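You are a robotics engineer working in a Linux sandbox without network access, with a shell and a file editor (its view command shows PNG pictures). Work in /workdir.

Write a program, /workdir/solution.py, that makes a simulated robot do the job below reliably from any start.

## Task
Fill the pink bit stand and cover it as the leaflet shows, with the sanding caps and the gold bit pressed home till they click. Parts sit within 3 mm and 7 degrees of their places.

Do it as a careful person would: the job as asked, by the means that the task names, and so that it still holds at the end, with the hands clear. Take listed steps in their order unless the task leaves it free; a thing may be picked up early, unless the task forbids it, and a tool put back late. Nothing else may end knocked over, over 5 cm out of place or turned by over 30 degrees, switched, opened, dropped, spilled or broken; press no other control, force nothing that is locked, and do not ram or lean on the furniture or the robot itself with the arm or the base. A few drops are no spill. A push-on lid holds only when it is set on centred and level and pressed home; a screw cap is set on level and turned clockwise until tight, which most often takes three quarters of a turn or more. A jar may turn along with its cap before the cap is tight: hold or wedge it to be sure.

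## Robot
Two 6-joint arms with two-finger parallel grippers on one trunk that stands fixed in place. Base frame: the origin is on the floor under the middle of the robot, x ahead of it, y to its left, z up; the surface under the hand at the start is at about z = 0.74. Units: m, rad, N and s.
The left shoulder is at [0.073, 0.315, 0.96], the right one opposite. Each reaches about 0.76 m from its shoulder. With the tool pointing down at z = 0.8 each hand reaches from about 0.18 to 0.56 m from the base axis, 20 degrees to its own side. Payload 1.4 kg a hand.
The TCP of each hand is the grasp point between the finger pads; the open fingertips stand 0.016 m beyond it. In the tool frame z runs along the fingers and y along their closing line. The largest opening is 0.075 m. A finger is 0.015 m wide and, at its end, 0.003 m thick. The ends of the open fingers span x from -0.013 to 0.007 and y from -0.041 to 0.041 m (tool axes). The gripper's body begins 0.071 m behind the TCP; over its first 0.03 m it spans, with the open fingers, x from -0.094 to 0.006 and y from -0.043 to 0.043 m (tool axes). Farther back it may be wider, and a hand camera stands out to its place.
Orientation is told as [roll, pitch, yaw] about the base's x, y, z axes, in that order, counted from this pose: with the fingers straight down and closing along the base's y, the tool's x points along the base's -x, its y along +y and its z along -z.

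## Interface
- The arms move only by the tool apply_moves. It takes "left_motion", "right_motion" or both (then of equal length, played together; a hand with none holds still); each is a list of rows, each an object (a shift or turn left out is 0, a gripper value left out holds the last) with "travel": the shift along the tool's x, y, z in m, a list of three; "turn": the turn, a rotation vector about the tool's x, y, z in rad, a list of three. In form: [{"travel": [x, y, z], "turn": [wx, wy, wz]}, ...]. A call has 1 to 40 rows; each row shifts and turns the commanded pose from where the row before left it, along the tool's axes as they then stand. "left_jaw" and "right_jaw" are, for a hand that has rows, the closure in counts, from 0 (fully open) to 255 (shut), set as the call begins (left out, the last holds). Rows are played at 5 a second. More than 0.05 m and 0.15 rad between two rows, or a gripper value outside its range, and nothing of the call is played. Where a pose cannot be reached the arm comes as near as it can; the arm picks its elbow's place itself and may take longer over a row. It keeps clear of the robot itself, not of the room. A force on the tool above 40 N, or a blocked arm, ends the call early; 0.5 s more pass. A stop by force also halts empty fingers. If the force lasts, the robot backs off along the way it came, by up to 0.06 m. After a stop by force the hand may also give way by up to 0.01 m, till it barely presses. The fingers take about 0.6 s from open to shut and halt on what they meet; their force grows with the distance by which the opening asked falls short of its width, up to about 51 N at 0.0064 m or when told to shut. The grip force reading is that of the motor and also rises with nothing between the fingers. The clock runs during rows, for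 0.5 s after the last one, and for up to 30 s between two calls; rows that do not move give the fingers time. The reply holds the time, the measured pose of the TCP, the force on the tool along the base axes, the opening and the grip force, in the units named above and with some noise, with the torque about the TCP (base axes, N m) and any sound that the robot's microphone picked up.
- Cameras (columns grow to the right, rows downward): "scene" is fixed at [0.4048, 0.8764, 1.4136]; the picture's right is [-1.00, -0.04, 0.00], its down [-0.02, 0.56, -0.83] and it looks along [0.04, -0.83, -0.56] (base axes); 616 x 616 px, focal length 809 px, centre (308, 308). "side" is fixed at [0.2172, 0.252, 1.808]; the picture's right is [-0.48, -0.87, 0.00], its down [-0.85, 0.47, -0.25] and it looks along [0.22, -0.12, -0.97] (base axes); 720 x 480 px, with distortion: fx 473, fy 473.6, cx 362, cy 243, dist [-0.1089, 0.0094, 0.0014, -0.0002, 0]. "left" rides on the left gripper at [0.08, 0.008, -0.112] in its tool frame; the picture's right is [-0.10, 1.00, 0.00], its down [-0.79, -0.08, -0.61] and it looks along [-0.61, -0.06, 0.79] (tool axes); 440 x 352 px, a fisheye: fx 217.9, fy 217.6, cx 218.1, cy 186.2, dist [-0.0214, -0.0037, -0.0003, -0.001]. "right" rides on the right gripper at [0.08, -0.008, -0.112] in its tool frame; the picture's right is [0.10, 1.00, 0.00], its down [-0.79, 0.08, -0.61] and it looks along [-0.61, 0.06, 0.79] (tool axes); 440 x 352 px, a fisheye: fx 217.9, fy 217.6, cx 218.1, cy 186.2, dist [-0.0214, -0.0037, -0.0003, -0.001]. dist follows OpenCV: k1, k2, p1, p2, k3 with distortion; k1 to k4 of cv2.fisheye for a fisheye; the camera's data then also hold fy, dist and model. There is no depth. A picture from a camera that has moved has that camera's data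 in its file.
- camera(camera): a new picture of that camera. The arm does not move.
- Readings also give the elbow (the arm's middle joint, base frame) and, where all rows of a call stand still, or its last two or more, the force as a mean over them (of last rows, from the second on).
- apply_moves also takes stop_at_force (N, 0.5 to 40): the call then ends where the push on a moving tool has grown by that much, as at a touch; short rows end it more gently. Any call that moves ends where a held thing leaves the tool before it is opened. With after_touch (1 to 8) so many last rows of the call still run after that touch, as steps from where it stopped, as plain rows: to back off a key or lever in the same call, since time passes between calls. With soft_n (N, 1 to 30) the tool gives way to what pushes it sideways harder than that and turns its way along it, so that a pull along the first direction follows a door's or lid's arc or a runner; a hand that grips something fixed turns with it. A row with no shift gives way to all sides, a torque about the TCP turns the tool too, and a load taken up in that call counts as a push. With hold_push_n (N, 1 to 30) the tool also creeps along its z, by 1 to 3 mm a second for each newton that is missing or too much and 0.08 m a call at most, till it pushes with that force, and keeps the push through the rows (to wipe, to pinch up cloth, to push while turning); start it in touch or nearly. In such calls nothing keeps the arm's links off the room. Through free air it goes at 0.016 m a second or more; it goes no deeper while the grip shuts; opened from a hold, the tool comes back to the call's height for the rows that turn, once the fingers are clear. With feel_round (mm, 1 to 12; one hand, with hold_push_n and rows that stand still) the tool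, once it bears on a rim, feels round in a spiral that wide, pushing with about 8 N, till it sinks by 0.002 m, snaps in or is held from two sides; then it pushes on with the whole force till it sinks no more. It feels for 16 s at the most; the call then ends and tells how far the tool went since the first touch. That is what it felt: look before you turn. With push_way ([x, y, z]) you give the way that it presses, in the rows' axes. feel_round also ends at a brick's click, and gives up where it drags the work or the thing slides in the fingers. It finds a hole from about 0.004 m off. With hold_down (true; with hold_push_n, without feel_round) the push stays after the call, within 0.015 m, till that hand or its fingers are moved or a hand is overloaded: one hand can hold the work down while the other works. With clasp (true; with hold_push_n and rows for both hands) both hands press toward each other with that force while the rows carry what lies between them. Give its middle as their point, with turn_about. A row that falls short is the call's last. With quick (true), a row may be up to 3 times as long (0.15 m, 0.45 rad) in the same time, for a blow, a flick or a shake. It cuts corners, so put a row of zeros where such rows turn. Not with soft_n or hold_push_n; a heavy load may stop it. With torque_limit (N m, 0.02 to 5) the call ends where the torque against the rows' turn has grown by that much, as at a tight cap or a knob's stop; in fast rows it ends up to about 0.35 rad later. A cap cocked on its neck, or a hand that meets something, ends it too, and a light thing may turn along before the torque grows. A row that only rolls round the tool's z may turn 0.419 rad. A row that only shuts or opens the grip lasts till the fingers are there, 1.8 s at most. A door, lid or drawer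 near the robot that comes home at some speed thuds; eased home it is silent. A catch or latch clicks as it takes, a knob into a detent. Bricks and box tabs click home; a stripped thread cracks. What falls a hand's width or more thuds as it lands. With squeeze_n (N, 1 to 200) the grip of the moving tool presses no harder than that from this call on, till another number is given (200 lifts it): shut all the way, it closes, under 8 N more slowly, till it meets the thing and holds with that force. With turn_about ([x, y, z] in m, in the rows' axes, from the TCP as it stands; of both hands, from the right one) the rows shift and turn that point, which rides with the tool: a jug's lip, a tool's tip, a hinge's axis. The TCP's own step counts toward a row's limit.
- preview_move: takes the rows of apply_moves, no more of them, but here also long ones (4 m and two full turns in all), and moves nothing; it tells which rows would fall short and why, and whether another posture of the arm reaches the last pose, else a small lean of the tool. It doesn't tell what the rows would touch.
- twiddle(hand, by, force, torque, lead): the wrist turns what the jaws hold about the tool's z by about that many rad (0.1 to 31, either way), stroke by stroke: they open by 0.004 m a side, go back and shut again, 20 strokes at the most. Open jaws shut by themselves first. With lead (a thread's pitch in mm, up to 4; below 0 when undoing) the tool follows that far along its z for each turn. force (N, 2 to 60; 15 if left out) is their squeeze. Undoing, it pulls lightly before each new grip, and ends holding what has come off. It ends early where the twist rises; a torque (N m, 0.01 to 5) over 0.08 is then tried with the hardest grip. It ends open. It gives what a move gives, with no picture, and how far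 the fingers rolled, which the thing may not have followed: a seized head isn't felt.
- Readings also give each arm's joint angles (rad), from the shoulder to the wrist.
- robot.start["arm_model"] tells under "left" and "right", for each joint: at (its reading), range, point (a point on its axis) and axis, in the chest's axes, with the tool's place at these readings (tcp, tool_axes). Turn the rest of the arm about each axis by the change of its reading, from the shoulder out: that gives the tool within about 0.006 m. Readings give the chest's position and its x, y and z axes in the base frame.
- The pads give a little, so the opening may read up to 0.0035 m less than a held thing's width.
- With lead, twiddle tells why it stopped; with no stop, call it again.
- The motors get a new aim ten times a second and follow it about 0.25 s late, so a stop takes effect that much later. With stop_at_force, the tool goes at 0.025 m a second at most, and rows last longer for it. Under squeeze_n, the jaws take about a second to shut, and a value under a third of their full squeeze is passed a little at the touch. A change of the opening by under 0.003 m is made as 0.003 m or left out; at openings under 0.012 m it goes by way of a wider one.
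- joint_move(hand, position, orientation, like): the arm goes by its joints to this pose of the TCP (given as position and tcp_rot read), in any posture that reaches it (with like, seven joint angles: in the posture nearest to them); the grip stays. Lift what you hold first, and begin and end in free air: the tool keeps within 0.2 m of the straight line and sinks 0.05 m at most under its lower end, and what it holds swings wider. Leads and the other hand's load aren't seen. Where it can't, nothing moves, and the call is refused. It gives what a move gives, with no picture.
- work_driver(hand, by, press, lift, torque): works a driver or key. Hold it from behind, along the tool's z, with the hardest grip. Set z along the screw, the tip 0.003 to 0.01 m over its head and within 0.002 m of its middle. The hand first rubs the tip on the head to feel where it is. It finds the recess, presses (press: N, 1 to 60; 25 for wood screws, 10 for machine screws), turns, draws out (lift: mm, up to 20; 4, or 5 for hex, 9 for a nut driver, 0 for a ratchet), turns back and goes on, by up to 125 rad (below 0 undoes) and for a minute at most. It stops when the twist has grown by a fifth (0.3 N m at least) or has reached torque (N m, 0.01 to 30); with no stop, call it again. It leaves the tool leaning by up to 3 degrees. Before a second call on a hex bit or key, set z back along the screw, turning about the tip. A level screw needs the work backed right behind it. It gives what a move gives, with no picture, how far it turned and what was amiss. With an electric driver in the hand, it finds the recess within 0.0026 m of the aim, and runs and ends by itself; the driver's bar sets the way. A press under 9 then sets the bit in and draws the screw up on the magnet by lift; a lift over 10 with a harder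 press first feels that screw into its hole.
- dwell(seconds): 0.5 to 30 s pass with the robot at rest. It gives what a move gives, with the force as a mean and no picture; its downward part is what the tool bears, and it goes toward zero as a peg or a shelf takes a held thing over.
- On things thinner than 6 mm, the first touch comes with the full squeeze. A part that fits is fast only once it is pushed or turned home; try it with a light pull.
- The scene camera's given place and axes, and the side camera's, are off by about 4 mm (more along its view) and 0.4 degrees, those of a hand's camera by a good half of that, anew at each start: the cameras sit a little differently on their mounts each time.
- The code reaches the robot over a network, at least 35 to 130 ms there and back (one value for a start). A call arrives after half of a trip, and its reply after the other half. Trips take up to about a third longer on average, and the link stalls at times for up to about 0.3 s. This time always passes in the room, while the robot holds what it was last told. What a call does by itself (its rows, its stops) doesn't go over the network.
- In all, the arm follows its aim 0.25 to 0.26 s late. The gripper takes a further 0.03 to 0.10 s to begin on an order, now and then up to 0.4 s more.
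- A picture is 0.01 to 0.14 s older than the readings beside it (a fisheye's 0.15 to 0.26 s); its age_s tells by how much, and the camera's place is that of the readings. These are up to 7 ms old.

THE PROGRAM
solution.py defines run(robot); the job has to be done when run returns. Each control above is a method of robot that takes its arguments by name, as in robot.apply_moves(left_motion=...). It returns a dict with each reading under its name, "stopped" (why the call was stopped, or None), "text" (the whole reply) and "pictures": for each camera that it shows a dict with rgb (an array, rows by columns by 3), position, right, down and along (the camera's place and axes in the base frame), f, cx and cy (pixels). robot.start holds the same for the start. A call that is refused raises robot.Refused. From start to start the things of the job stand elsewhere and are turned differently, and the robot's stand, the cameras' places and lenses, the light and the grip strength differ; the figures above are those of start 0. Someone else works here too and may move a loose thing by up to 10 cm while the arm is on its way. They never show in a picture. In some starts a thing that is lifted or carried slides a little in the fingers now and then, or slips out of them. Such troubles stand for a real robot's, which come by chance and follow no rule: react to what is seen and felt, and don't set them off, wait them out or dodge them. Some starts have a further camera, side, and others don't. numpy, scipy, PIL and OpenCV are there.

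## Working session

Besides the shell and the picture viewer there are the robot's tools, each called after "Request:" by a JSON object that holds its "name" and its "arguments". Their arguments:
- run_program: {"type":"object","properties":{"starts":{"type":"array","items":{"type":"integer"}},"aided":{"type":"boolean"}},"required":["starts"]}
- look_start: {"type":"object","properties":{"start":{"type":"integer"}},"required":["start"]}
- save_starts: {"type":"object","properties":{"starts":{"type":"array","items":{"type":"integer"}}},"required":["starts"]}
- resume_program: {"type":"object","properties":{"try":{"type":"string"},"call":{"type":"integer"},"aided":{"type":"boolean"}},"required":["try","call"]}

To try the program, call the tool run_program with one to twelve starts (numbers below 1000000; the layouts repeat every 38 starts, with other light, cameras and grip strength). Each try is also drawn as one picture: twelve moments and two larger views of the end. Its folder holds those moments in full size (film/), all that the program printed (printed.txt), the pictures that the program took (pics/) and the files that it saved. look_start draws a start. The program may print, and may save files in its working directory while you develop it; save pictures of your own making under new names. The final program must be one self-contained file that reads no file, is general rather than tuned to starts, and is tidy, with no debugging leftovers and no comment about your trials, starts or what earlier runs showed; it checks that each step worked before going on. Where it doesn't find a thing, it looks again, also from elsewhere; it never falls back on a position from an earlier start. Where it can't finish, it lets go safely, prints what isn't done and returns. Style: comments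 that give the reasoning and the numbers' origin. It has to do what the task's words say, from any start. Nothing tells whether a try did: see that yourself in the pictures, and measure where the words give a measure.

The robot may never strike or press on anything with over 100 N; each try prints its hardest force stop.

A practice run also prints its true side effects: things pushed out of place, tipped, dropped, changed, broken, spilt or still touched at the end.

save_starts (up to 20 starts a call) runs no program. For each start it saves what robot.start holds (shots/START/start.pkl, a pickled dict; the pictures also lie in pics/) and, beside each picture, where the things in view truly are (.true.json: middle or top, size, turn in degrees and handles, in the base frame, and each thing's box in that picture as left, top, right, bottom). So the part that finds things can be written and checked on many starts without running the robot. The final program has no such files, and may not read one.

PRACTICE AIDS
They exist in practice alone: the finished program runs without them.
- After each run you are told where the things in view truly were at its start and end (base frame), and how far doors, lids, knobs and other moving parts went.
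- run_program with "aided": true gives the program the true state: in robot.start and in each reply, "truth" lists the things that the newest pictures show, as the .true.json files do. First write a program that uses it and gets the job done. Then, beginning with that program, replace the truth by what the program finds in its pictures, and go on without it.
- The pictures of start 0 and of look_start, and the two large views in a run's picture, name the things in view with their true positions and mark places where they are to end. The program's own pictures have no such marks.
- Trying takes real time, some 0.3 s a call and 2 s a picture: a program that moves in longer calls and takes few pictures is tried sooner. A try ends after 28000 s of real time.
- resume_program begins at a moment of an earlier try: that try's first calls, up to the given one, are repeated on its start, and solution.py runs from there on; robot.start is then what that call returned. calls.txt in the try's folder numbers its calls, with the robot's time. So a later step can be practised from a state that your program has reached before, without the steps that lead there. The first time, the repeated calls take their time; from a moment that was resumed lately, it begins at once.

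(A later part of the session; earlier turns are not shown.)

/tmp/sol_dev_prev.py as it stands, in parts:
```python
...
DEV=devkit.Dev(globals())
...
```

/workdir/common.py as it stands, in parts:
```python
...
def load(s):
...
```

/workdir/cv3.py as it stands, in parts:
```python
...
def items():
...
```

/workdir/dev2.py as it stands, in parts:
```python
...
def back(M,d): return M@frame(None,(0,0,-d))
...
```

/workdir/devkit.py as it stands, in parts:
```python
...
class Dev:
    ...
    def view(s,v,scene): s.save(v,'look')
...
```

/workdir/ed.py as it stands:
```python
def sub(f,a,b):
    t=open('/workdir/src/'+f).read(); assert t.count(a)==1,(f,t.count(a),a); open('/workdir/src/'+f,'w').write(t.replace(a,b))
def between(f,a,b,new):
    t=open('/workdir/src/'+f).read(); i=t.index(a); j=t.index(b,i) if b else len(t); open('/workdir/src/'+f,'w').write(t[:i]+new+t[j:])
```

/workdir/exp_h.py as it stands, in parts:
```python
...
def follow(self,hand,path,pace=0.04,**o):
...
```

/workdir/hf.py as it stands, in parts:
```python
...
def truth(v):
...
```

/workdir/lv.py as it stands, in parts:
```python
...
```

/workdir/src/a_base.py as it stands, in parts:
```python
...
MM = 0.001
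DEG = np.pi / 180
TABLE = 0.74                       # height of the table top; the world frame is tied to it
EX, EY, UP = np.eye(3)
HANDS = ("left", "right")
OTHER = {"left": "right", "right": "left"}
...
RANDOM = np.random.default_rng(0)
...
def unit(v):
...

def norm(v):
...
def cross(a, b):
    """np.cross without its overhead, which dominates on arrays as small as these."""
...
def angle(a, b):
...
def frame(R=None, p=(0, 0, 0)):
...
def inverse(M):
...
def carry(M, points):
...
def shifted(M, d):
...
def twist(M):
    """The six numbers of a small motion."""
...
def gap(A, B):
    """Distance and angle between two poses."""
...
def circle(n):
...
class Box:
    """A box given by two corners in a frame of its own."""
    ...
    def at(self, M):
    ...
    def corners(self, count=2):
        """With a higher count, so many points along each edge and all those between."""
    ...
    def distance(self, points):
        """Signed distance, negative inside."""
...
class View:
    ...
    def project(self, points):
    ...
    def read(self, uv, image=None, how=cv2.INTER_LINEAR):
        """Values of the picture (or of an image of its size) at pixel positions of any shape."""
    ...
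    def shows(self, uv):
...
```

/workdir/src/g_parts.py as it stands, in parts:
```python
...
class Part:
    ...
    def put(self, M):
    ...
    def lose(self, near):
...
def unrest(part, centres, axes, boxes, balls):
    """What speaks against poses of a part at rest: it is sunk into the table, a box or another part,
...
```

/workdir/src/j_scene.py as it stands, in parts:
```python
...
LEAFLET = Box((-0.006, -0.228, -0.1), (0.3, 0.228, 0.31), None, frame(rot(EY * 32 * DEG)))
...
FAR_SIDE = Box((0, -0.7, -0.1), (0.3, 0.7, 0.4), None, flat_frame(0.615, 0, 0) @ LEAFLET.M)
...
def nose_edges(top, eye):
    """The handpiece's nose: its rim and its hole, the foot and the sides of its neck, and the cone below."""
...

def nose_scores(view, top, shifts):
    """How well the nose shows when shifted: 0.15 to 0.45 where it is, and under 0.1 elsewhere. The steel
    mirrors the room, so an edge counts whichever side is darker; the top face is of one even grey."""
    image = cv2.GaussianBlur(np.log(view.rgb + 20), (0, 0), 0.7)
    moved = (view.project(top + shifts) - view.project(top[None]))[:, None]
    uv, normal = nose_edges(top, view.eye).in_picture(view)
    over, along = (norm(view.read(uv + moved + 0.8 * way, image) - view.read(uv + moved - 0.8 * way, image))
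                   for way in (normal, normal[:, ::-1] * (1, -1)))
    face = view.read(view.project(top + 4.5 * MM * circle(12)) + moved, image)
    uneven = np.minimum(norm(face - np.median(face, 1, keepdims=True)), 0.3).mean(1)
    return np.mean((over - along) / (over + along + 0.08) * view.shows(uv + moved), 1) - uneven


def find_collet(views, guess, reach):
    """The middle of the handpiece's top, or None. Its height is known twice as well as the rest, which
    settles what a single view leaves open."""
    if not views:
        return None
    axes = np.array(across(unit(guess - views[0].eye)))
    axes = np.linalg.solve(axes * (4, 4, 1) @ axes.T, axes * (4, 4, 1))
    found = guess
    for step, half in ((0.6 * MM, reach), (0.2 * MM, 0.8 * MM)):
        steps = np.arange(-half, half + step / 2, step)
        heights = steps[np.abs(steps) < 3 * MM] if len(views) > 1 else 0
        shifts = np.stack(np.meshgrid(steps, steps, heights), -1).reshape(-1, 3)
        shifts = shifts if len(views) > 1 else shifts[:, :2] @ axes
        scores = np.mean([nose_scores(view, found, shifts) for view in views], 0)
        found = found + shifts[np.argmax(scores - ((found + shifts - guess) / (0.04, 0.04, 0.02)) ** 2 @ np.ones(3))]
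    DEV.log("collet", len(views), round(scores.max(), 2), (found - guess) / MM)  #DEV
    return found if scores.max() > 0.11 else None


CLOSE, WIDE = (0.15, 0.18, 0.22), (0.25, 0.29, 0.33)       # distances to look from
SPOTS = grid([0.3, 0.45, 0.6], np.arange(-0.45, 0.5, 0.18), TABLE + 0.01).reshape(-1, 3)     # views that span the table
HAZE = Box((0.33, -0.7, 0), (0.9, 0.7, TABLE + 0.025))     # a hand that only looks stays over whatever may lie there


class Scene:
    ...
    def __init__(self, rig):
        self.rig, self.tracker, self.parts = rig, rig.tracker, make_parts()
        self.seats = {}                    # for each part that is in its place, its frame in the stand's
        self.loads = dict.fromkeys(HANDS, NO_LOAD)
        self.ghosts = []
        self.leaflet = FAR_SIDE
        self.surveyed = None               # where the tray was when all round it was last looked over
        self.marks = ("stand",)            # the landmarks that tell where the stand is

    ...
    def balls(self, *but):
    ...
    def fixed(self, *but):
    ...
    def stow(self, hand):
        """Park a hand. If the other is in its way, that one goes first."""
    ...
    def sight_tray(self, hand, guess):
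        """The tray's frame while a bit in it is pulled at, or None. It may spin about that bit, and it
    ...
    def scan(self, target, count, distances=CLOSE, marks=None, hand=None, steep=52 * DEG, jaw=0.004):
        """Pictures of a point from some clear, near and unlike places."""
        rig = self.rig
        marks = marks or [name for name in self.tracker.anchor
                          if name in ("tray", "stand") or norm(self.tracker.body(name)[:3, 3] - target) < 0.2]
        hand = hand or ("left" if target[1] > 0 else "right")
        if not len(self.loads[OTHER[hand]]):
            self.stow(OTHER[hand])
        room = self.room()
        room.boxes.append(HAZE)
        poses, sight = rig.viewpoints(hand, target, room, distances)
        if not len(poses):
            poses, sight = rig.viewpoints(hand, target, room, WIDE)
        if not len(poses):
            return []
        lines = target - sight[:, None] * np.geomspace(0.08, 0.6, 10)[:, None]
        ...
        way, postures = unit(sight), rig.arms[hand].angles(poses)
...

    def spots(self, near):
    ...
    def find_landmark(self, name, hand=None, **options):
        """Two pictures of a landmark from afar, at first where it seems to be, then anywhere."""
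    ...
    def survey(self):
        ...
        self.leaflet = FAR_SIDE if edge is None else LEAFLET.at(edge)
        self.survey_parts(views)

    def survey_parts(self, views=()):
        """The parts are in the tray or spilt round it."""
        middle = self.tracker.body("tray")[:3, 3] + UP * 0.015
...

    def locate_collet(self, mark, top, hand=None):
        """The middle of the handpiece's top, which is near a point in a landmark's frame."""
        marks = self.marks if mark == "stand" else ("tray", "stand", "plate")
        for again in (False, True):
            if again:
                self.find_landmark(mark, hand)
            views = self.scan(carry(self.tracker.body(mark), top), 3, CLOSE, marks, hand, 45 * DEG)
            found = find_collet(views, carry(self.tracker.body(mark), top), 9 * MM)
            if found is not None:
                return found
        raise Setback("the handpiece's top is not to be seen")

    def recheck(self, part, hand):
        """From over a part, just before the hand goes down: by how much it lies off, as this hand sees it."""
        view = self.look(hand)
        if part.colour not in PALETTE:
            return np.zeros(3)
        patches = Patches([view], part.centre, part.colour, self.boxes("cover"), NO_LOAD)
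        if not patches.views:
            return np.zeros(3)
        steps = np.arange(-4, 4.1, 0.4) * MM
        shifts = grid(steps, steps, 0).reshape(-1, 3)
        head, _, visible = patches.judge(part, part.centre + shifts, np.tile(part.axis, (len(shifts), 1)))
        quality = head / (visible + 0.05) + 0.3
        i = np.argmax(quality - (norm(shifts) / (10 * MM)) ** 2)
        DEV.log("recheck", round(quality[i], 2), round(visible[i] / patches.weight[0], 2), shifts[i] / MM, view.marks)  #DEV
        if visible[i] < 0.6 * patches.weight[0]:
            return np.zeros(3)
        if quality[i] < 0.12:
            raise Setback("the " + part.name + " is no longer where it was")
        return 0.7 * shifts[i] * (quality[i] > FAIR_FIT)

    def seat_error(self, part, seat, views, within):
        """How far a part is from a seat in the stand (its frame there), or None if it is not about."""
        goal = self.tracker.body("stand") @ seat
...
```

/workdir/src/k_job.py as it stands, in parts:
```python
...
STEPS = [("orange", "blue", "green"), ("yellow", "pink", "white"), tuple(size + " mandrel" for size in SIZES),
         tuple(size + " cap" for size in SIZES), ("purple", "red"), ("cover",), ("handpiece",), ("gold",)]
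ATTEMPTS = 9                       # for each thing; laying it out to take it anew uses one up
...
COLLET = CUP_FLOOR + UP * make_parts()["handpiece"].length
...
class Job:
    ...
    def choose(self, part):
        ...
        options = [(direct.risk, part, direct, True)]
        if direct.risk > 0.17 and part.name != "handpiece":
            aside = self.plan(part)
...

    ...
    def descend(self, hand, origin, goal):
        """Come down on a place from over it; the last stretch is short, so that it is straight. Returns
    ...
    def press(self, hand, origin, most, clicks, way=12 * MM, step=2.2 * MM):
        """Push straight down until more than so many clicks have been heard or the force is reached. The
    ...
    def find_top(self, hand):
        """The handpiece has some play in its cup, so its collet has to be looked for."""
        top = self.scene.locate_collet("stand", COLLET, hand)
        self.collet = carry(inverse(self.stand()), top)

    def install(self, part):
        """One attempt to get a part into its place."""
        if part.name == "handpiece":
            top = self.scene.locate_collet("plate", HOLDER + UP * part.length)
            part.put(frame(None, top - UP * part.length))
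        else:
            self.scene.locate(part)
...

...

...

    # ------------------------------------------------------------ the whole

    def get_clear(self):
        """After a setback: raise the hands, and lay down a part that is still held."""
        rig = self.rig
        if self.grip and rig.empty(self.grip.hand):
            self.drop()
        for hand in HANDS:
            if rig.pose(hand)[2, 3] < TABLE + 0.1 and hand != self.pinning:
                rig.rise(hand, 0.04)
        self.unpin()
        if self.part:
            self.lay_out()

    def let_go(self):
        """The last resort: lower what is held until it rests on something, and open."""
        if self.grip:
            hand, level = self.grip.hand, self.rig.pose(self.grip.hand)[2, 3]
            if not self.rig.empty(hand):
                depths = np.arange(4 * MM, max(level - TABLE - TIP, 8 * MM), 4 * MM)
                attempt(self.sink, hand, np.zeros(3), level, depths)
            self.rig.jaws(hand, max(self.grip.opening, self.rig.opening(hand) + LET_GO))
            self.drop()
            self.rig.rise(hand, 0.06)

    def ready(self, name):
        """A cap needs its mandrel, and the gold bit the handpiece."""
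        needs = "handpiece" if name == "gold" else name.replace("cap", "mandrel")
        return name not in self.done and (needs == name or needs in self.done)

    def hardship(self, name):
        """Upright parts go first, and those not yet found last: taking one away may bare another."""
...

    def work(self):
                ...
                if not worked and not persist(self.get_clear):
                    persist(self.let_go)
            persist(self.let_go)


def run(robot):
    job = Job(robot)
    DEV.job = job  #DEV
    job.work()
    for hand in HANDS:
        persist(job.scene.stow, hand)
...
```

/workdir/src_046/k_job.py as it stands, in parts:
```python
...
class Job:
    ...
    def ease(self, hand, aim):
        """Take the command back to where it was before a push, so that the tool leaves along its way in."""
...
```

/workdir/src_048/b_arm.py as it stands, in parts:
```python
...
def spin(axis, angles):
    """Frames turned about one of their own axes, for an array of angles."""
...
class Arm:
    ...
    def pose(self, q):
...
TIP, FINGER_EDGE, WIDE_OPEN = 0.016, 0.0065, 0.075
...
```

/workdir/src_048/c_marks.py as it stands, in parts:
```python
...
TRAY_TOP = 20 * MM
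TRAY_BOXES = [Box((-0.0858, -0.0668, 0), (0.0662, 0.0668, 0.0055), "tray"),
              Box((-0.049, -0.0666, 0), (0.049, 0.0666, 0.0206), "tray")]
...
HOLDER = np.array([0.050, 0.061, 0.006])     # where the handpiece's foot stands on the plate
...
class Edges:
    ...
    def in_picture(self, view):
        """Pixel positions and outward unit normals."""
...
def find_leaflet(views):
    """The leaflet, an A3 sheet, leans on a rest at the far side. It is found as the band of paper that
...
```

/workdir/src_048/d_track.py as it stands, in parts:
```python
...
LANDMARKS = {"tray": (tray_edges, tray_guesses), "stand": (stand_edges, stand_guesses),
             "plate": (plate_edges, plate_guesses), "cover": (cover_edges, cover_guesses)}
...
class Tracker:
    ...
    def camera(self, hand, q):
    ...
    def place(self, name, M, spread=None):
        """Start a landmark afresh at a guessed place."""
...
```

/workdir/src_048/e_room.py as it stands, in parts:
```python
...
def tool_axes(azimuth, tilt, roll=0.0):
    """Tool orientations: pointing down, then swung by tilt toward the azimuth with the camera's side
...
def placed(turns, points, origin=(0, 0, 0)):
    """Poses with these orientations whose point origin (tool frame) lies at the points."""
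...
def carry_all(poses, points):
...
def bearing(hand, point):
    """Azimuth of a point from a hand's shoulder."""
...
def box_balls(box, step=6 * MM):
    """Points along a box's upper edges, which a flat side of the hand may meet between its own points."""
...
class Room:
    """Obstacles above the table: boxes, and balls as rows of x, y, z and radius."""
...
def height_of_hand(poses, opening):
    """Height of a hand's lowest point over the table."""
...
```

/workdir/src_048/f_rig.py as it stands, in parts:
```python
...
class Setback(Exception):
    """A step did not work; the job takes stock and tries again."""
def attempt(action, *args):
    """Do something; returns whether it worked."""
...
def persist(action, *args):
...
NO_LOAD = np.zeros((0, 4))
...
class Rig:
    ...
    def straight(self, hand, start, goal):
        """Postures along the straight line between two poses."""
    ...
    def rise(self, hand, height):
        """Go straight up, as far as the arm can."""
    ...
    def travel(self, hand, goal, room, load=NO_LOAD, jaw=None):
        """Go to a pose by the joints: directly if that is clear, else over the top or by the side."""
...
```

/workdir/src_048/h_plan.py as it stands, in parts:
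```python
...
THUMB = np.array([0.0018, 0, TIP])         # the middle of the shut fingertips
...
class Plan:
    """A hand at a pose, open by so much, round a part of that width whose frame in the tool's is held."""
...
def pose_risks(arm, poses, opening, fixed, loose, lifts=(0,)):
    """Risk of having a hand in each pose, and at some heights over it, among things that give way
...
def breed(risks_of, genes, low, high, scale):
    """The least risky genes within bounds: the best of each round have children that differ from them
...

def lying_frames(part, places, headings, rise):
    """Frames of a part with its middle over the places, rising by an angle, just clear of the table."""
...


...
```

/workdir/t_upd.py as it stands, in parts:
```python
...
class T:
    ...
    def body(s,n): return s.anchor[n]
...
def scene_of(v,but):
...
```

```bash
cd /workdir && cat > /tmp/e.py <<'E'
from ed import *
between('j_scene.py','def nose_scores(view, top, shifts):','def find_collet(','''def edge_scores(view, image, uv, step):
    """How much more an image changes over a step than square to it, from -1 to 1. The handpiece's steel
    mirrors the room, so an edge counts whichever side is darker."""
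    over, along = (norm(view.read(uv + way, image) - view.read(uv - way, image))
                   for way in (step, step[..., ::-1] * (1, -1)))
    return (over - along) / (over + along + 0.08) * view.shows(uv)


def nose_scores(view, top, shifts):
    """How well the nose shows when shifted: 0.15 to 0.45 where it is, and under 0.1 elsewhere. Its top
    face is of one even grey."""
    image = cv2.GaussianBlur(np.log(view.rgb + 20), (0, 0), 0.7)
    moved = (view.project(top + shifts) - view.project(top[None]))[:, None]
    uv, normal = nose_edges(top, view.eye).in_picture(view)
    face = view.read(view.project(top + 4.5 * MM * circle(12)) + moved, image)
    uneven = np.minimum(norm(face - np.median(face, 1, keepdims=True)), 0.3).mean(1)
    return edge_scores(view, image, uv + moved, 0.8 * normal).mean(1) - uneven


''')
sub('j_scene.py','''CLOSE, WIDE = (0.15''','''def handpiece_scores(view, part, centres, axes, blur):
    """How well the whole handpiece shows in each pose: by its sides, its foot, the six dark rings from 55
    to 75 mm and, if it lies, the pale strip in which it mirrors the ceiling. The leaflet's border has
    sharper sides and is as pale, so those count only up to a point and the first hint of rings counts most."""
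    def surface(heights, outward):
        radii = np.interp(heights, *part.profile.T)[:, None]
        return view.project(centres[:, None] + (heights - part.middle)[:, None] * axes[:, None]
                            + radii * outward[:, None])

    image = cv2.GaussianBlur(np.log(view.rgb + 20), (0, 0), blur)
    side = unit(cross(axes, centres - view.eye))
    facing, heights = cross(axes, side), np.r_[3:74:10, 80:105:5] * MM
    uv = np.array([surface(heights, side), surface(heights, -side)])
    sides = edge_scores(view, image, uv, 1.2 * blur * unit(uv[1] - uv[0]))
    sides = np.minimum((sides.mean((0, 2)) + sides.min(0).mean(1)) / 2, 0.28)
    uv = surface(np.array([0, MM]), facing * np.sign(np.sum(axes * (view.eye - centres), 1))[:, None])
    foot = edge_scores(view, image, uv[:, 0], 1.2 * blur * unit(uv[:, 1] - uv[:, 0]))
    uv = surface(heights, unit(facing + 0.8 * (UP - axes[:, 2:] * axes)))
    r, g, b = np.moveaxis(view.read(uv, image), -1, 0)
    pale = np.exp(-((r - g - 0.04) ** 2 + (b - g) ** 2) / 0.12 ** 2) * np.clip((g - 4.5) / 0.3, 0, 1)
    pale = np.mean((pale - 0.4) * view.shows(uv), 1) * (1 - axes[:, 2] ** 2)
    uv = surface(np.arange(53, 78, 2) * MM, facing)
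    dips = np.diff(view.read(uv, image).mean(-1), 2)[:, ::2]
    rings = np.mean(np.tanh(dips / 0.2) * view.shows(uv[:, 1::2]), 1)
    return sides + 0.1 * foot + 0.25 * pale + 0.3 * rings + 0.1 * np.tanh(rings / 0.15)


def find_handpiece(views, part, boxes, spot, reach):
    """Its frame, standing or lying within reach of a spot, or None. Poses drawn at random are set on what
    is under them, and the best are bred in ever sharper pictures."""
    axes = unit(RANDOM.normal(size=(int(1e5 * reach), 3)) * (1, 1, 0))
    axes[::4] = UP
    centres = spot + RANDOM.uniform(-reach, reach, axes.shape)
    beads, floor = (centres[:, None] + part.beads[:, :1] * axes[:, None]) * (1, 1, 0), np.full(len(axes), TABLE)
    for box in boxes:
        top = box.corners()[:, 2].max()
        floor = np.maximum(floor, top * np.any(box.distance(beads + UP * (top - MM)) < 0, 1))
    centres[:, 2] = floor + np.where(axes[:, 2] > 0, part.middle, part.radius)
    for k, (blur, shift) in enumerate(zip(np.geomspace(2.2, 0.7, 12), np.geomspace(5 * MM, 0.2 * MM, 12))):
        if k:
            parent = np.arange(1500 if k < 4 else 500) % len(axes)
            change = shift * RANDOM.uniform(0.4, 1.6, (len(parent), 1)) * RANDOM.normal(size=(3, len(parent), 3))
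            new = unit(axes[parent] + change[0] * (16, 16, 8))
            new[(RANDOM.random(len(new)) < 0.25) & (np.abs(new[:, 2]) < 0.5)] *= -1
            moves = change[1] * (1, 1, 0.4) + change[2, :, :1] * new * (2.5, 2.5, 0)
            centres, axes = np.r_[centres, centres[parent] + moves], np.r_[axes, new]
        scores = np.mean([handpiece_scores(view, part, centres, axes, blur) for view in views], 0)
        best = np.argsort(-scores)[:2000]
        scores[best] -= 2 * unrest(part, centres[best], axes[best], boxes, NO_LOAD)
        best = best[np.argsort(-scores[best])][:max(int(200 * 0.65 ** k), 6)]
        centres, axes, score = centres[best], axes[best], scores[best[0]]
    DEV.log("handpiece", round(score, 2), centres[0] / MM, axes[0].round(2).tolist())  #DEV
    if score > 0.33:                       # it scores 0.4 to 0.8, and nothing else over 0.3
        return centres[0], UP if axes[0, 2] > 0.97 else axes[0]


CLOSE, WIDE = (0.15''')
E
PYTHONPATH=/workdir:$PYTHONPATH python /tmp/e.py; cat > hf2.py <<'E'
from hf import *
import j_scene
class D:
    def log(s,*a): s.a=a
j_scene.DEV=d=D()
for s in (0,3,5,8,11,14,17,20,23,26):
    run=f'049_start{s}'; leaflet=LEAFLET.at(find_leaflet([load(run,k) for k in range(1,11)]))
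    for ids in ((22,23,24,25),(26,27,28,29)):
        V=[load(run,k) for k in ids]; S=scene_of(V[-1],'handpiece'); part=S.parts['handpiece']; c,a=truth(V[-1]); c0,a0=truth(V[0])
        boxes=[b for b in S.boxes() if b.high[0]-b.low[0]>0.035]+[leaflet]
        out=''
        for spot in (c+RANDOM.uniform(-0.08,0.08,3),c+RANDOM.uniform(-0.08,0.08,3),c+(0,0.25,0),c-(0.25,0,0)):
            t0=time.time(); f=find_handpiece(V,part,boxes,spot,0.15); out+=f' | {d.a[1]:.2f} {norm(d.a[2]/1000-c)*1000:4.0f} {angle(d.a[3],a)/DEG:3.0f}'
        print(s,ids[0],out,'up' if a[2]>0.5 else 'lying','moved' if norm(c-c0)>0.005 else '',f'{time.time()-t0:.1f}s')
E
OMP_NUM_THREADS=1 python hf2.py
```

```text
0 22  | 0.57    1   4 | 0.57    1   2 | 0.37  200  16 | 0.08  409  12 lying  1.0s
0 26  | 0.76    1   1 | 0.77    1   1 | 0.23  246  12 | 0.14  147 115 lying  0.9s
3 22  | 0.50    2   2 | 0.50    2   2 | 0.27  124  90 | 0.21  182  90 up  0.9s
3 26  | 0.48    1   2 | 0.48    1   2 | 0.20  153  89 | 0.19  179  90 up  0.9s
5 22  | 0.54    2   1 | 0.54    2   2 | 0.19  202  87 | 0.09  233  90 up  0.9s
5 26  | 0.44    1 177 | 0.44    1 177 | 0.25  210  96 | 0.06  295 120 lying  0.9s
8 22  | 0.57    2   1 | 0.57    1   1 | 0.29  142  90 | 0.14  120   2 up  0.9s
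8 26  | 0.46   20  25 | 0.45   20  25 | 0.19  119  83 | 0.11  381  80 up moved 0.9s
11 22  | 0.57    1 178 | 0.57    2 177 | 0.16  204  16 | 0.09  182   1 lying  0.9s
11 26  | 0.82    1 176 | 0.82    1 176 | 0.36   79 177 | 0.11  201  54 lying  0.9s
14 22  | 0.33  215 115 | 0.36   64  59 | 0.33  214 114 | 0.19  165  41 lying  0.9s
14 26  | 0.42    3 176 | 0.42    3 176 | 0.32  212 116 | 0.16  154 107 lying  0.9s
17 22  | 0.61    3   1 | 0.61    3   1 | 0.13  211  90 | 0.14  330  90 up  0.9s
17 26  | 0.40    3   4 | 0.41    5   1 | 0.15  192  92 | 0.08  264  90 up  0.9s
20 22  | 0.72    3 174 | 0.72    3 174 | 0.25   93  10 | 0.18  113  83 lying  0.9s
20 26  | 0.75    3 173 | 0.75    3 173 | 0.22  237   5 | 0.17  115  86 lying  0.9s
23 22  | 0.61    3 179 | 0.61    3 176 | 0.28  177  12 | 0.28  144  83 lying  0.9s
23 26  | 0.69    3 178 | 0.69    3 178 | 0.14  215  10 | 0.12  184  10 lying  0.9s
26 22  | 0.54    1   1 | 0.54    1   1 | 0.35  277  91 | 0.11  398  91 up  0.9s
26 26  | 0.50    5   5 | 0.50    5   5 | 0.31  177  90 | 0.07  230  89 up moved 0.9s
```

```bash
cd /workdir && cat > /tmp/e.py <<'E'
from ed import *
sub('j_scene.py','''    if score > 0.33:                       # it scores 0.4 to 0.8, and nothing else over 0.3
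''','''    if score > 0.38:                       # it scores 0.4 to 0.8, and other things up to 0.35
''')
sub('j_scene.py','''"""Its frame, standing or lying within reach of a spot, or None. Poses drawn at random are set on what
    is under them, and the best are bred in ever sharper pictures."""
''','''"""Its middle and axis, standing or lying within reach of a spot, or None. Poses drawn at random are
    set on what is under them, and the best are bred in ever sharper pictures."""
    if not views:
        return None
''')
sub('j_scene.py','''HAZE = Box((0.33, -0.7, 0), (0.9, 0.7, TABLE + 0.025))     # a hand that only looks stays over whatever may lie there
''','')
sub('j_scene.py','''        room.boxes.append(HAZE)
''','''        # A hand that only looks stays over whatever may lie there, or over a stray handpiece that may stand there.
        haze = 0.11 if self.parts["handpiece"].centre is None and self.parts["handpiece"].last is not None else 0.025
        room.boxes.append(Box((0.33, -0.7, 0), (0.9, 0.7, TABLE + haze)))
''')
between('j_scene.py','''    def locate_collet(''','''    def recheck(''','''    def locate_collet(self, mark, top, hand=None):
        """The middle of the handpiece's top, which is near a point in a landmark's frame, or None."""
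        marks = self.marks if mark == "stand" else ("tray", "stand", "plate")
        for again in (False, True):
            if again:
                self.find_landmark(mark, hand)
            views = self.scan(carry(self.tracker.body(mark), top), 3, CLOSE, marks, hand, 45 * DEG)
            found = find_collet(views, carry(self.tracker.body(mark), top), 9 * MM)
            if found is not None:
                return found

    def locate_handpiece(self):
        """It is in its holder at first. Once it has left that, it may stand or lie anywhere."""
        part = self.parts["handpiece"]
        top = self.locate_collet("plate", HOLDER + UP * part.length) if part.last is None else None
        if top is not None:
            return part.put(frame(None, top - UP * part.length))
        near = part.last if part.centre is None else part.centre
        for spot in [near, near, *self.spots(near)]:
            part.lose(near)
            for reach, distances in ((0.15, WIDE), (0.02, (0.18, 0.2, 0.23))):
                views = self.scan(spot, 4, distances, list(LANDMARKS))
                # It may stand in the holder or the cup, so only the broad boxes count as solid.
                boxes = [box for box in self.boxes() if box.high[0] - box.low[0] > 0.04] + [self.leaflet]
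                found = find_handpiece(views, part, boxes, spot, reach)
                if found is None:
                    break
                spot, part.axis = part.centre, _ = found
            else:
                return
        part.lose(near)
        raise Setback("the handpiece is not to be found")

''')
sub('j_scene.py','''                spot, part.axis = part.centre, _ = found
''','''                part.centre, part.axis = found
                spot = part.centre
''')
sub('j_scene.py','''        self.surveyed = None               # where the tray was when all round it was last looked over
''','''        self.tray_home = None              # where the tray was at first
        self.surveyed = None               # and where when all round it was last looked over
''')
sub('j_scene.py','''        self.survey_parts(views)

''','''        self.survey_parts(views)
        self.tray_home = self.surveyed

''')
sub('k_job.py','''("purple", "red"), ("cover",), ("handpiece",), ("gold",)]''','''("purple", "red"), ("cover",), ("handpiece", "gold")]''')
sub('k_job.py','''        if direct.risk > 0.17 and part.name != "handpiece":''','''        if direct.risk > 0.17 and (part.name != "handpiece" or part.axis[2] < 0.8):''')
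sub('k_job.py','''        top = self.scene.locate_collet("stand", COLLET, hand)
''','''        top = self.scene.locate_collet("stand", COLLET, hand)
        if top is None:
            self.done.discard("handpiece")
            del self.scene.seats["handpiece"]
            raise Setback("the handpiece is not to be seen in its cup")
''')
sub('k_job.py','''            top = self.scene.locate_collet("plate", HOLDER + UP * part.length)
            part.put(frame(None, top - UP * part.length))
''','''            self.scene.locate_handpiece()
''')
sub('k_job.py','''    # ------------------------------------------------------------ the whole
''','''    # ------------------------------------------------------------ the whole

    def tray_astray(self):
        """Whether the tray is out of place by over 70 % of the 5 cm and 30 degrees that are allowed."""
        distance, turn = gap(self.tracker.body("tray"), self.scene.tray_home)
        return distance > 0.035 or turn > 21 * DEG

    def drag_tray(self):
        """Pulling at wedged bits may have shifted the tray. It is too wide to grip, so the open fingertips
        press on it and draw it back. With 14 N their hold exceeds the table's."""
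        rig, scene = self.rig, self.scene
        scene.find_landmark("tray")
        tray, room = self.tracker.body("tray"), Room(scene.fixed("tray").boxes, [scene.balls()])
        plan, motion = min((best_drag(rig.arms[hand], hand, tray, scene.tray_home, room) for hand in HANDS),
                           key=lambda option: option[0].risk)
        DEV.log("drag", plan.hand, round(plan.risk, 2), twist(inverse(tray) @ scene.tray_home) * (1000, 1000, 1000, 57, 57, 57), twist(inverse(tray) @ motion @ tray) * (1000, 1000, 1000, 57, 57, 57), plan.pose[:3, 2])  #DEV
        if plan.risk > 1:
            raise Setback("no way to draw the tray back")
        hand = plan.hand
        scene.stow(OTHER[hand])
        rig.travel(hand, shifted(plan.pose, UP * 0.04), scene.room(), jaw=plan.opening)
        self.descend(hand, THUMB, carry(plan.pose, THUMB))
        unloaded = rig.aim[hand]
        self.press(hand, THUMB, 14, rig.clicks, step=5 * MM)
        self.tracker.place("tray", motion @ tray)
        rig.follow(hand, rig.straight(hand, rig.pose(hand), motion @ rig.pose(hand)), 0.01)
        DEV.log("dragged", twist(inverse(motion @ plan.pose) @ rig.pose(hand)) * (1000, 1000, 1000, 57, 57, 57), rig.reply[hand + "_contact_force"])  #DEV
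        rig.ease(hand, motion @ unloaded)
        rig.rise(hand, 0.05)
        scene.find_landmark("tray")
''')
sub('k_job.py','''            persist(self.let_go)


def run(robot):''','''            persist(self.let_go)
        for _ in range(6):
            if self.tray_astray() and not attempt(self.drag_tray):
                persist(self.get_clear)
        if self.tray_astray():
            self.doubts.append("the tray is out of its place")


def run(robot):''')
sub('h_plan.py','''def lying_frames(''','''def best_drag(arm, hand, tray, home, room):
    """How open fingertips on the middle of the tray's block can draw it toward its home, clear of all
    else: (plan, the motion). What is left of the way counts as a risk, with 0.1 m for a radian."""
    opening, middle = 0.07, carry(tray, UP * (TRAY_TOP + 4 * MM))
    way, rim = twist(inverse(tray) @ home), carry(tray, box_balls(TRAY_BOXES[0], 0.015)[:, :3])
    way = np.r_[(home - tray)[:2, 3], way[5]]

    def motions_of(steps):
        return placed(spin(2, steps[:, 2]), middle + steps * (1, 1, 0), middle)

    def poses_of(genes):
        return placed(tool_axes(genes[:, 3], genes[:, 4]), middle - 4 * MM * UP * np.sin(-genes[:, 4:]), THUMB)

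    def risks_of(genes):
        risk = 3 * norm((genes[:, :3] - way) * (1, 1, 0.1)) + 0.1 * genes[:, 4] ** 2
        for share in (0, 0.5, 1):
            motions = motions_of(share * genes[:, :3])
            risk += pose_risks(arm, motions @ poses_of(genes), opening, room, Room(), (0, 0.04))
            near = room.distance(carry_all(motions, rim)).min(1)
            risk += 50 * np.maximum(min(0.015, room.distance(rim).min()) - near, 0)
        return risk

    # Genes: the shift in x and y, the turn, and the hand's azimuth and tilt.
    ahead = bearing(hand, middle)
    low = np.r_[np.minimum(way, 0) - (0.02, 0.02, 0), ahead - 2, 0]
    high = np.r_[np.maximum(way, 0) + (0.02, 0.02, 0), ahead + 2, 50 * DEG]
    risk, best = breed(risks_of, RANDOM.uniform(low, high, (600, 5)), low, high, np.array([0.015, 0.015, 0.2, 0.2, 0.1]))
    return Plan(risk, hand, poses_of(best)[0], opening), motions_of(best[:, :3])[0]


def lying_frames(''')
E
PYTHONPATH=/workdir:$PYTHONPATH python /tmp/e.py; cat > t_drag.py <<'E'
from lv import *
from t_upd import scene_of
import time
for run in ('048_start1161','048_start1140'):
    n=len(glob.glob(f'runs/{run}/views/*.pkl')); v=load(run,n); home=load(run,16).bodies['tray']; S=scene_of(v,'none'); S.leaflet=FAR_SIDE; S.surveyed=home
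    tray=v.bodies['tray']; print(run,'home',home[:3,3]*1000,np.degrees(np.arctan2(home[1,0],home[0,0])),'stand',v.bodies['stand'][:3,3]*1000,np.degrees(np.arctan2(*v.bodies['stand'][1::-1,0])))
    room=Room(S.fixed('tray').boxes,[S.balls()]); arms=Tracker().arms
    for k in range(3):
        t0=time.time(); opts=[best_drag(arms[h],h,tray,home,room) for h in HANDS]; plan,motion=min(opts,key=lambda o:o[0].risk)
        print([round(o[0].risk,2) for o in opts],twist(inverse(tray)@home)*(1000,1000,1000,57,57,57),twist(inverse(tray)@motion@tray)*(1000,1000,1000,57,57,57),plan.pose[:3,2],height_of_hand(plan.pose[None],0.07)*1000,round(time.time()-t0,1)); tray=motion@tray
E
OMP_NUM_THREADS=1 python t_drag.py
```

```text
048_start1161 home [485.6 186.  739.9] 4.115142002639945 stand [476.2 -59.5 739.9] 24.687662276499815
[np.float64(0.01), np.float64(0.19)] [-65.7 -21.3   0.2   0.4   0.5 -88.9] [-66.  -21.2  -0.1  -0.2   1.  -88.9] [ 0.   0.1 -1. ] [23.5] 4.7
[np.float64(0.01), np.float64(0.07)] [ 0.1  0.3  0.3  0.7  0.1 -0. ] [ 0.1  0.4  0.  -0.   0.  -0. ] [ 0.  -0.1 -1. ] [23.5] 4.6
[np.float64(0.01), np.float64(0.07)] [-0.  -0.   0.3  0.7  0.1 -0. ] [-0.  -0.1 -0.  -0.   0.  -0. ] [ 0. -0. -1.] [23.5] 4.6
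048_start1140 home [492.3 234.9 739.8] -0.12863084673040479 stand [420.4  87.9 740.5] -1.2894238499699775
[np.float64(0.01), np.float64(6.12)] [-78.7 -39.8   0.2  -0.1   0.  -21.6] [-78.7 -39.7   0.2  -0.   -0.1 -21.6] [ 0.2  0.  -1. ] [23.7] 3.9
[np.float64(0.01), np.float64(1.18)] [-0.  -0.1 -0.  -0.1  0.  -0. ] [-0.  -0.1  0.  -0.  -0.  -0. ] [ 0.  -0.1 -1. ] [23.8] 4.4
[np.float64(0.01), np.float64(6.12)] [ 0.  -0.1 -0.  -0.1  0.  -0. ] [-0.1  0.1 -0.  -0.  -0.  -0. ] [ 0.  0. -1.] [23.9] 3.9
```

```bash
cd /workdir && cat > /tmp/e.py <<'E'
from ed import *
between('h_plan.py','def best_drag(','def lying_frames(','''def best_drag(arm, hand, tray, home, room):
    """How open fingertips on the middle of the tray's block can draw it toward its home, clear of all
    else: (plan, the motion). What is left of the way counts as a risk, with 0.1 m for a radian. It is
    turned by 35 degrees at the most, so that the camera can follow it."""
    opening, middle = 0.07, tray[:3, 3]
    way = np.r_[(home - tray)[:2, 3], twist(inverse(tray) @ home)[5]]
    rim = carry(tray, box_balls(TRAY_BOXES[0], 0.015)[:, :3])

    def motions_of(steps):
        return placed(spin(2, steps[:, 2]), middle + steps * (1, 1, 0), middle)

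    def poses_of(genes):
        poses = placed(tool_axes(genes[:, 3], genes[:, 4]), middle, THUMB)
        poses[:, 2, 3] += TRAY_TOP + 4 * MM - height_of_hand(poses, opening)
        return poses

    def risks_of(genes):
        risk = 3 * norm((genes[:, :3] - way) * (1, 1, 0.1)) + 0.1 * genes[:, 4] ** 2
        for share in (0, 0.5, 1):
            motions = motions_of(share * genes[:, :3])
            risk += pose_risks(arm, motions @ poses_of(genes), opening, room, Room(), (0, 0.04))
            near = room.distance(carry_all(motions, rim)).min(1)
            risk += 50 * np.maximum(min(0.015, room.distance(rim).min()) - near, 0)
        return risk

    # Genes: the shift in x and y, the turn, and the hand's azimuth and tilt.
    ahead = bearing(hand, middle)
    low = np.r_[np.minimum(way[:2], 0) - 0.02, -35 * DEG, ahead - 2, 0]
    high = np.r_[np.maximum(way[:2], 0) + 0.02, 35 * DEG, ahead + 2, 50 * DEG]
    risk, best = breed(risks_of, RANDOM.uniform(low, high, (600, 5)), low, high, np.array([0.01, 0.01, 0.2, 0.2, 0.1]))
    return Plan(risk, hand, poses_of(best)[0], opening), motions_of(best[:, :3])[0]


''')
sub('k_job.py','''        self.tracker.place("tray", motion @ tray)
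''','')
sub('k_job.py','''        rig.ease(hand, motion @ unloaded)
        rig.rise(hand, 0.05)
''','''        rig.ease(hand, motion @ unloaded)
        rig.rise(hand, 0.05)
        scene.sight_tray(hand, motion @ tray)
''')
E
PYTHONPATH=/workdir:$PYTHONPATH python /tmp/e.py; cat > exp_i.py <<'E'
# dev experiment: resume at the end of a 048 run; put the tray back
import glob,pickle
_run0=_run
def _run(robot):
    st=dict(robot.start); st['pictures']={h:robot.camera(camera=h)['pictures'][h] for h in HANDS}; robot.start=st; DEV.cap=9000
    _run0(robot)
def work(self):
    fs=sorted(glob.glob(f'/workdir/runs/048_start{DEV.start}/views/*.pkl')); last=pickle.load(open(fs[-1],'rb')); sc=self.scene
    for n,M in last['bodies'].items(): self.tracker.place(n,M)
    for n,(c,a) in last['parts'].items(): self.parts[n].centre,self.parts[n].axis=c,a; self.parts[n].last=c
    sc.tray_home=sc.surveyed=pickle.load(open(fs[15],'rb'))['bodies']['tray']; sc.marks=('stand','cover')
    for h in HANDS: sc.find_landmark('tray',h,jaw=WIDE_OPEN); sc.find_landmark('stand',h,jaw=WIDE_OPEN)
    for _ in range(6):
        DEV.log('TRAY',twist(inverse(sc.tray_home)@self.tracker.body('tray'))*(1000,1000,1000,57,57,57))
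        if self.tray_astray() and not attempt(self.drag_tray): persist(self.get_clear)
Job.work=work
E
python build.py dev "$(cat exp_i.py)"; python smoke.py
```

```text
3185 lines
```

Request:
{"name": "resume_program", "arguments": {"try": "runs/048_start1161", "call": 1485, "aided": true}}

```text
start 1161: the program ran to its end; ended at 3252 s after 140 calls; force stops 0; side effects: none; picture: runs/050_start1161/film.png
truly, at the start (base frame, m): bit stand middle [0.486, -0.047, 0.765], turned 22.0 degrees; orange polisher middle [0.408, 0.189, 0.752], turned 129.0 degrees; blue polisher middle [0.556, 0.094, 0.746], turned -21.0 degrees; green polisher middle [0.445, 0.207, 0.768], turned -161.0 degrees; yellow polisher middle [0.46, 0.274, 0.746], turned -104.0 degrees; pink polisher middle [0.523, 0.293, 0.746], turned -91.0 degrees; white polisher middle [0.45, 0.234, 0.767], turned -88.0 degrees; small mandrel middle [0.516, 0.172, 0.765], turned -88.0 degrees; medium mandrel middle [0.421, 0.113, 0.752], turned -156.0 degrees; large mandrel middle [0.482, 0.235, 0.77], turned -88.0 degrees; purple brush bit middle [0.415, 0.261, 0.746], turned 106.0 degrees; red felt bit middle [0.452, 0.17, 0.766], turned -88.0 degrees; drill handpiece middle [0.576, -0.226, 0.799], turned -85.0 degrees; clear dust cover middle [0.446, -0.325, 0.781], turned 101.0 degrees; small sanding cap middle [0.416, 0.145, 0.753], turned -88.0 degrees; medium sanding cap middle [0.572, 0.227, 0.746], turned -15.0 degrees
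truly, at the end (base frame, m): bit stand middle [0.486, -0.047, 0.765], turned 22.0 degrees; orange polisher middle [0.387, -0.069, 0.767], turned 146.0 degrees; blue polisher middle [0.415, -0.059, 0.77], turned 67.0 degrees; green polisher middle [0.443, -0.047, 0.767], turned -163.0 degrees; yellow polisher middle [0.471, -0.036, 0.767], turned 148.0 degrees; pink polisher middle [0.499, -0.024, 0.769], turned 67.0 degrees; white polisher middle [0.527, -0.013, 0.767], turned 116.0 degrees; small mandrel middle [0.414, -0.094, 0.766], turned -48.0 degrees; medium mandrel middle [0.442, -0.082, 0.767], turned 35.0 degrees; large mandrel middle [0.469, -0.07, 0.77], turned 42.0 degrees; purple brush bit middle [0.497, -0.06, 0.768], turned 7.0 degrees; red felt bit middle [0.524, -0.048, 0.767], turned -39.0 degrees; drill handpiece middle [0.581, -0.008, 0.803], turned -58.0 degrees; clear dust cover middle [0.464, -0.056, 0.787], turned -158.0 degrees; small sanding cap middle [0.415, -0.094, 0.782], turned 72.0 degrees; medium sanding cap middle [0.443, -0.083, 0.784], turned -25.0 degrees
Not done: orange, blue, green, yellow, pink, white, small mandrel, medium mandrel, large mandrel, small cap, medium cap, large cap, purple, red, cover, handpiece, gold
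t 3252 cpu 36 calls 140 views 40
```

```bash
cd /workdir; grep -v "press\|\[v" runs/050_start1161/log.txt | cut -c1-220; grep -c press runs/050_start1161/log.txt; grep press runs/050_start1161/log.txt | head -12
```

```text
rough tray [0.46, 0.25, 0.74]
rough stand [0.476, -0.059, 0.74]
rough tray [0.463, 0.252, 0.74]
rough stand [0.473, -0.058, 0.74]
TRAY [-15.4  67.2  -0.4  -0.4  -0.6  87.7]
rough tray [0.465, 0.252, 0.74]
drag left 0.29 [-67.7 -17.6   0.3   0.4   0.6 -87.7] [-68.  -16.8   0.   -0.1   0.4 -34.8] [ 0. -0. -1.]
dragged [15.6 -2.4  4.  -0.1  5.4 -1.4] [-3.0, 5.3, 13.4]
   tray share 0.33
rough tray [0.465, 0.253, 0.74]
TRAY [ 2.5 25.7  0.1 -0.1  0.  68.8]
rough tray [0.486, 0.212, 0.74]
drag left 0.19 [-24.9  -5.9  -0.1   0.1   0.  -68.8] [-24.4  -5.7  -0.   -0.    0.1 -34.8] [ 0.1  0.1 -1. ]
dragged [-11.    3.9   6.7  -0.9  -2.9  -0.9] [1.0, 5.4, 16.6]
   tray share 0.88
rough tray [0.485, 0.196, 0.74]
TRAY [-0.8 10.2  0.1 -0.1 -0.  63.8]
rough tray [0.484, 0.196, 0.74]
drag left 0.16 [ -8.6  -5.3  -0.    0.1   0.1 -63.7] [ -8.5  -4.9  -0.   -0.    0.1 -34.8] [ 0. -0. -1.]
dragged [-6.1 -1.5  6.5 -0.3 -0.8 -1.7] [-2.1, -4.7, 19.9]
   tray share 0.81
rough tray [0.487, 0.202, 0.74]
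TRAY [ 1.2 14.7  0.1 -0.1 -0.  62.8]
rough tray [0.486, 0.201, 0.74]
drag left 0.15 [-13.6  -5.1  -0.1   0.1   0.  -62.6] [-13.7  -4.6   0.   -0.    0.  -34.8] [ 0.1  0.  -1. ]
dragged [-6.2  8.2  5.9 -1.7 -1.2  0.1] [3.8, 3.8, 18.7]
   tray share 0.91
rough tray [0.486, 0.201, 0.74]
TRAY [ 1.2 14.7  0.1 -0.1 -0.1 62.6]
rough tray [0.486, 0.201, 0.74]
drag left 0.15 [-13.7  -5.4  -0.1   0.1   0.1 -62.4] [-13.7  -5.5   0.   -0.    0.  -34.8] [ 0. -0. -1.]
dragged [-0.9 -0.6  5.9  0.   0.3 -0.8] [-4.6, -1.9, 16.1]
   tray share 0.77
rough tray [0.486, 0.201, 0.74]
TRAY [ 1.9 14.6  0.1 -0.1 -0.1 62.2]
rough tray [0.486, 0.201, 0.74]
drag left 0.15 [-13.9  -5.   -0.1   0.1   0.1 -62.2] [-13.7  -5.2   0.   -0.    0.1 -34.8] [ 0. -0. -1.]
dragged [-3.1 -0.4  5.8 -0.2  0.  -1.1] [2.8, -4.9, 17.1]
   tray share 0.82
rough tray [0.486, 0.201, 0.74]
18
  press [-0.2  0.9 -2.6] 6.2 0
  press [ 0.2  1.9 -3.8] 10.9 0
  press [-0.4  2.1 -4.8] 18.1 0
  press [-0.  -0.2 -3.5] 1.9 0
  press [-0.3 -0.7 -4.7] 7.6 0
  press [-0.9 -0.4 -5.9] 15.6 0
  press [-0.6  0.  -3.6] 3.4 0
  press [-0.3  1.7 -5. ] 9.5 0
  press [-0.8  1.2 -6.1] 16.8 0
  press [-0.3  0.1 -3.5] 3.9 0
  press [-0.8  0.8 -4.9] 10.7 0
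  press [-1.1  0.7 -6.1] 18.5 0
```

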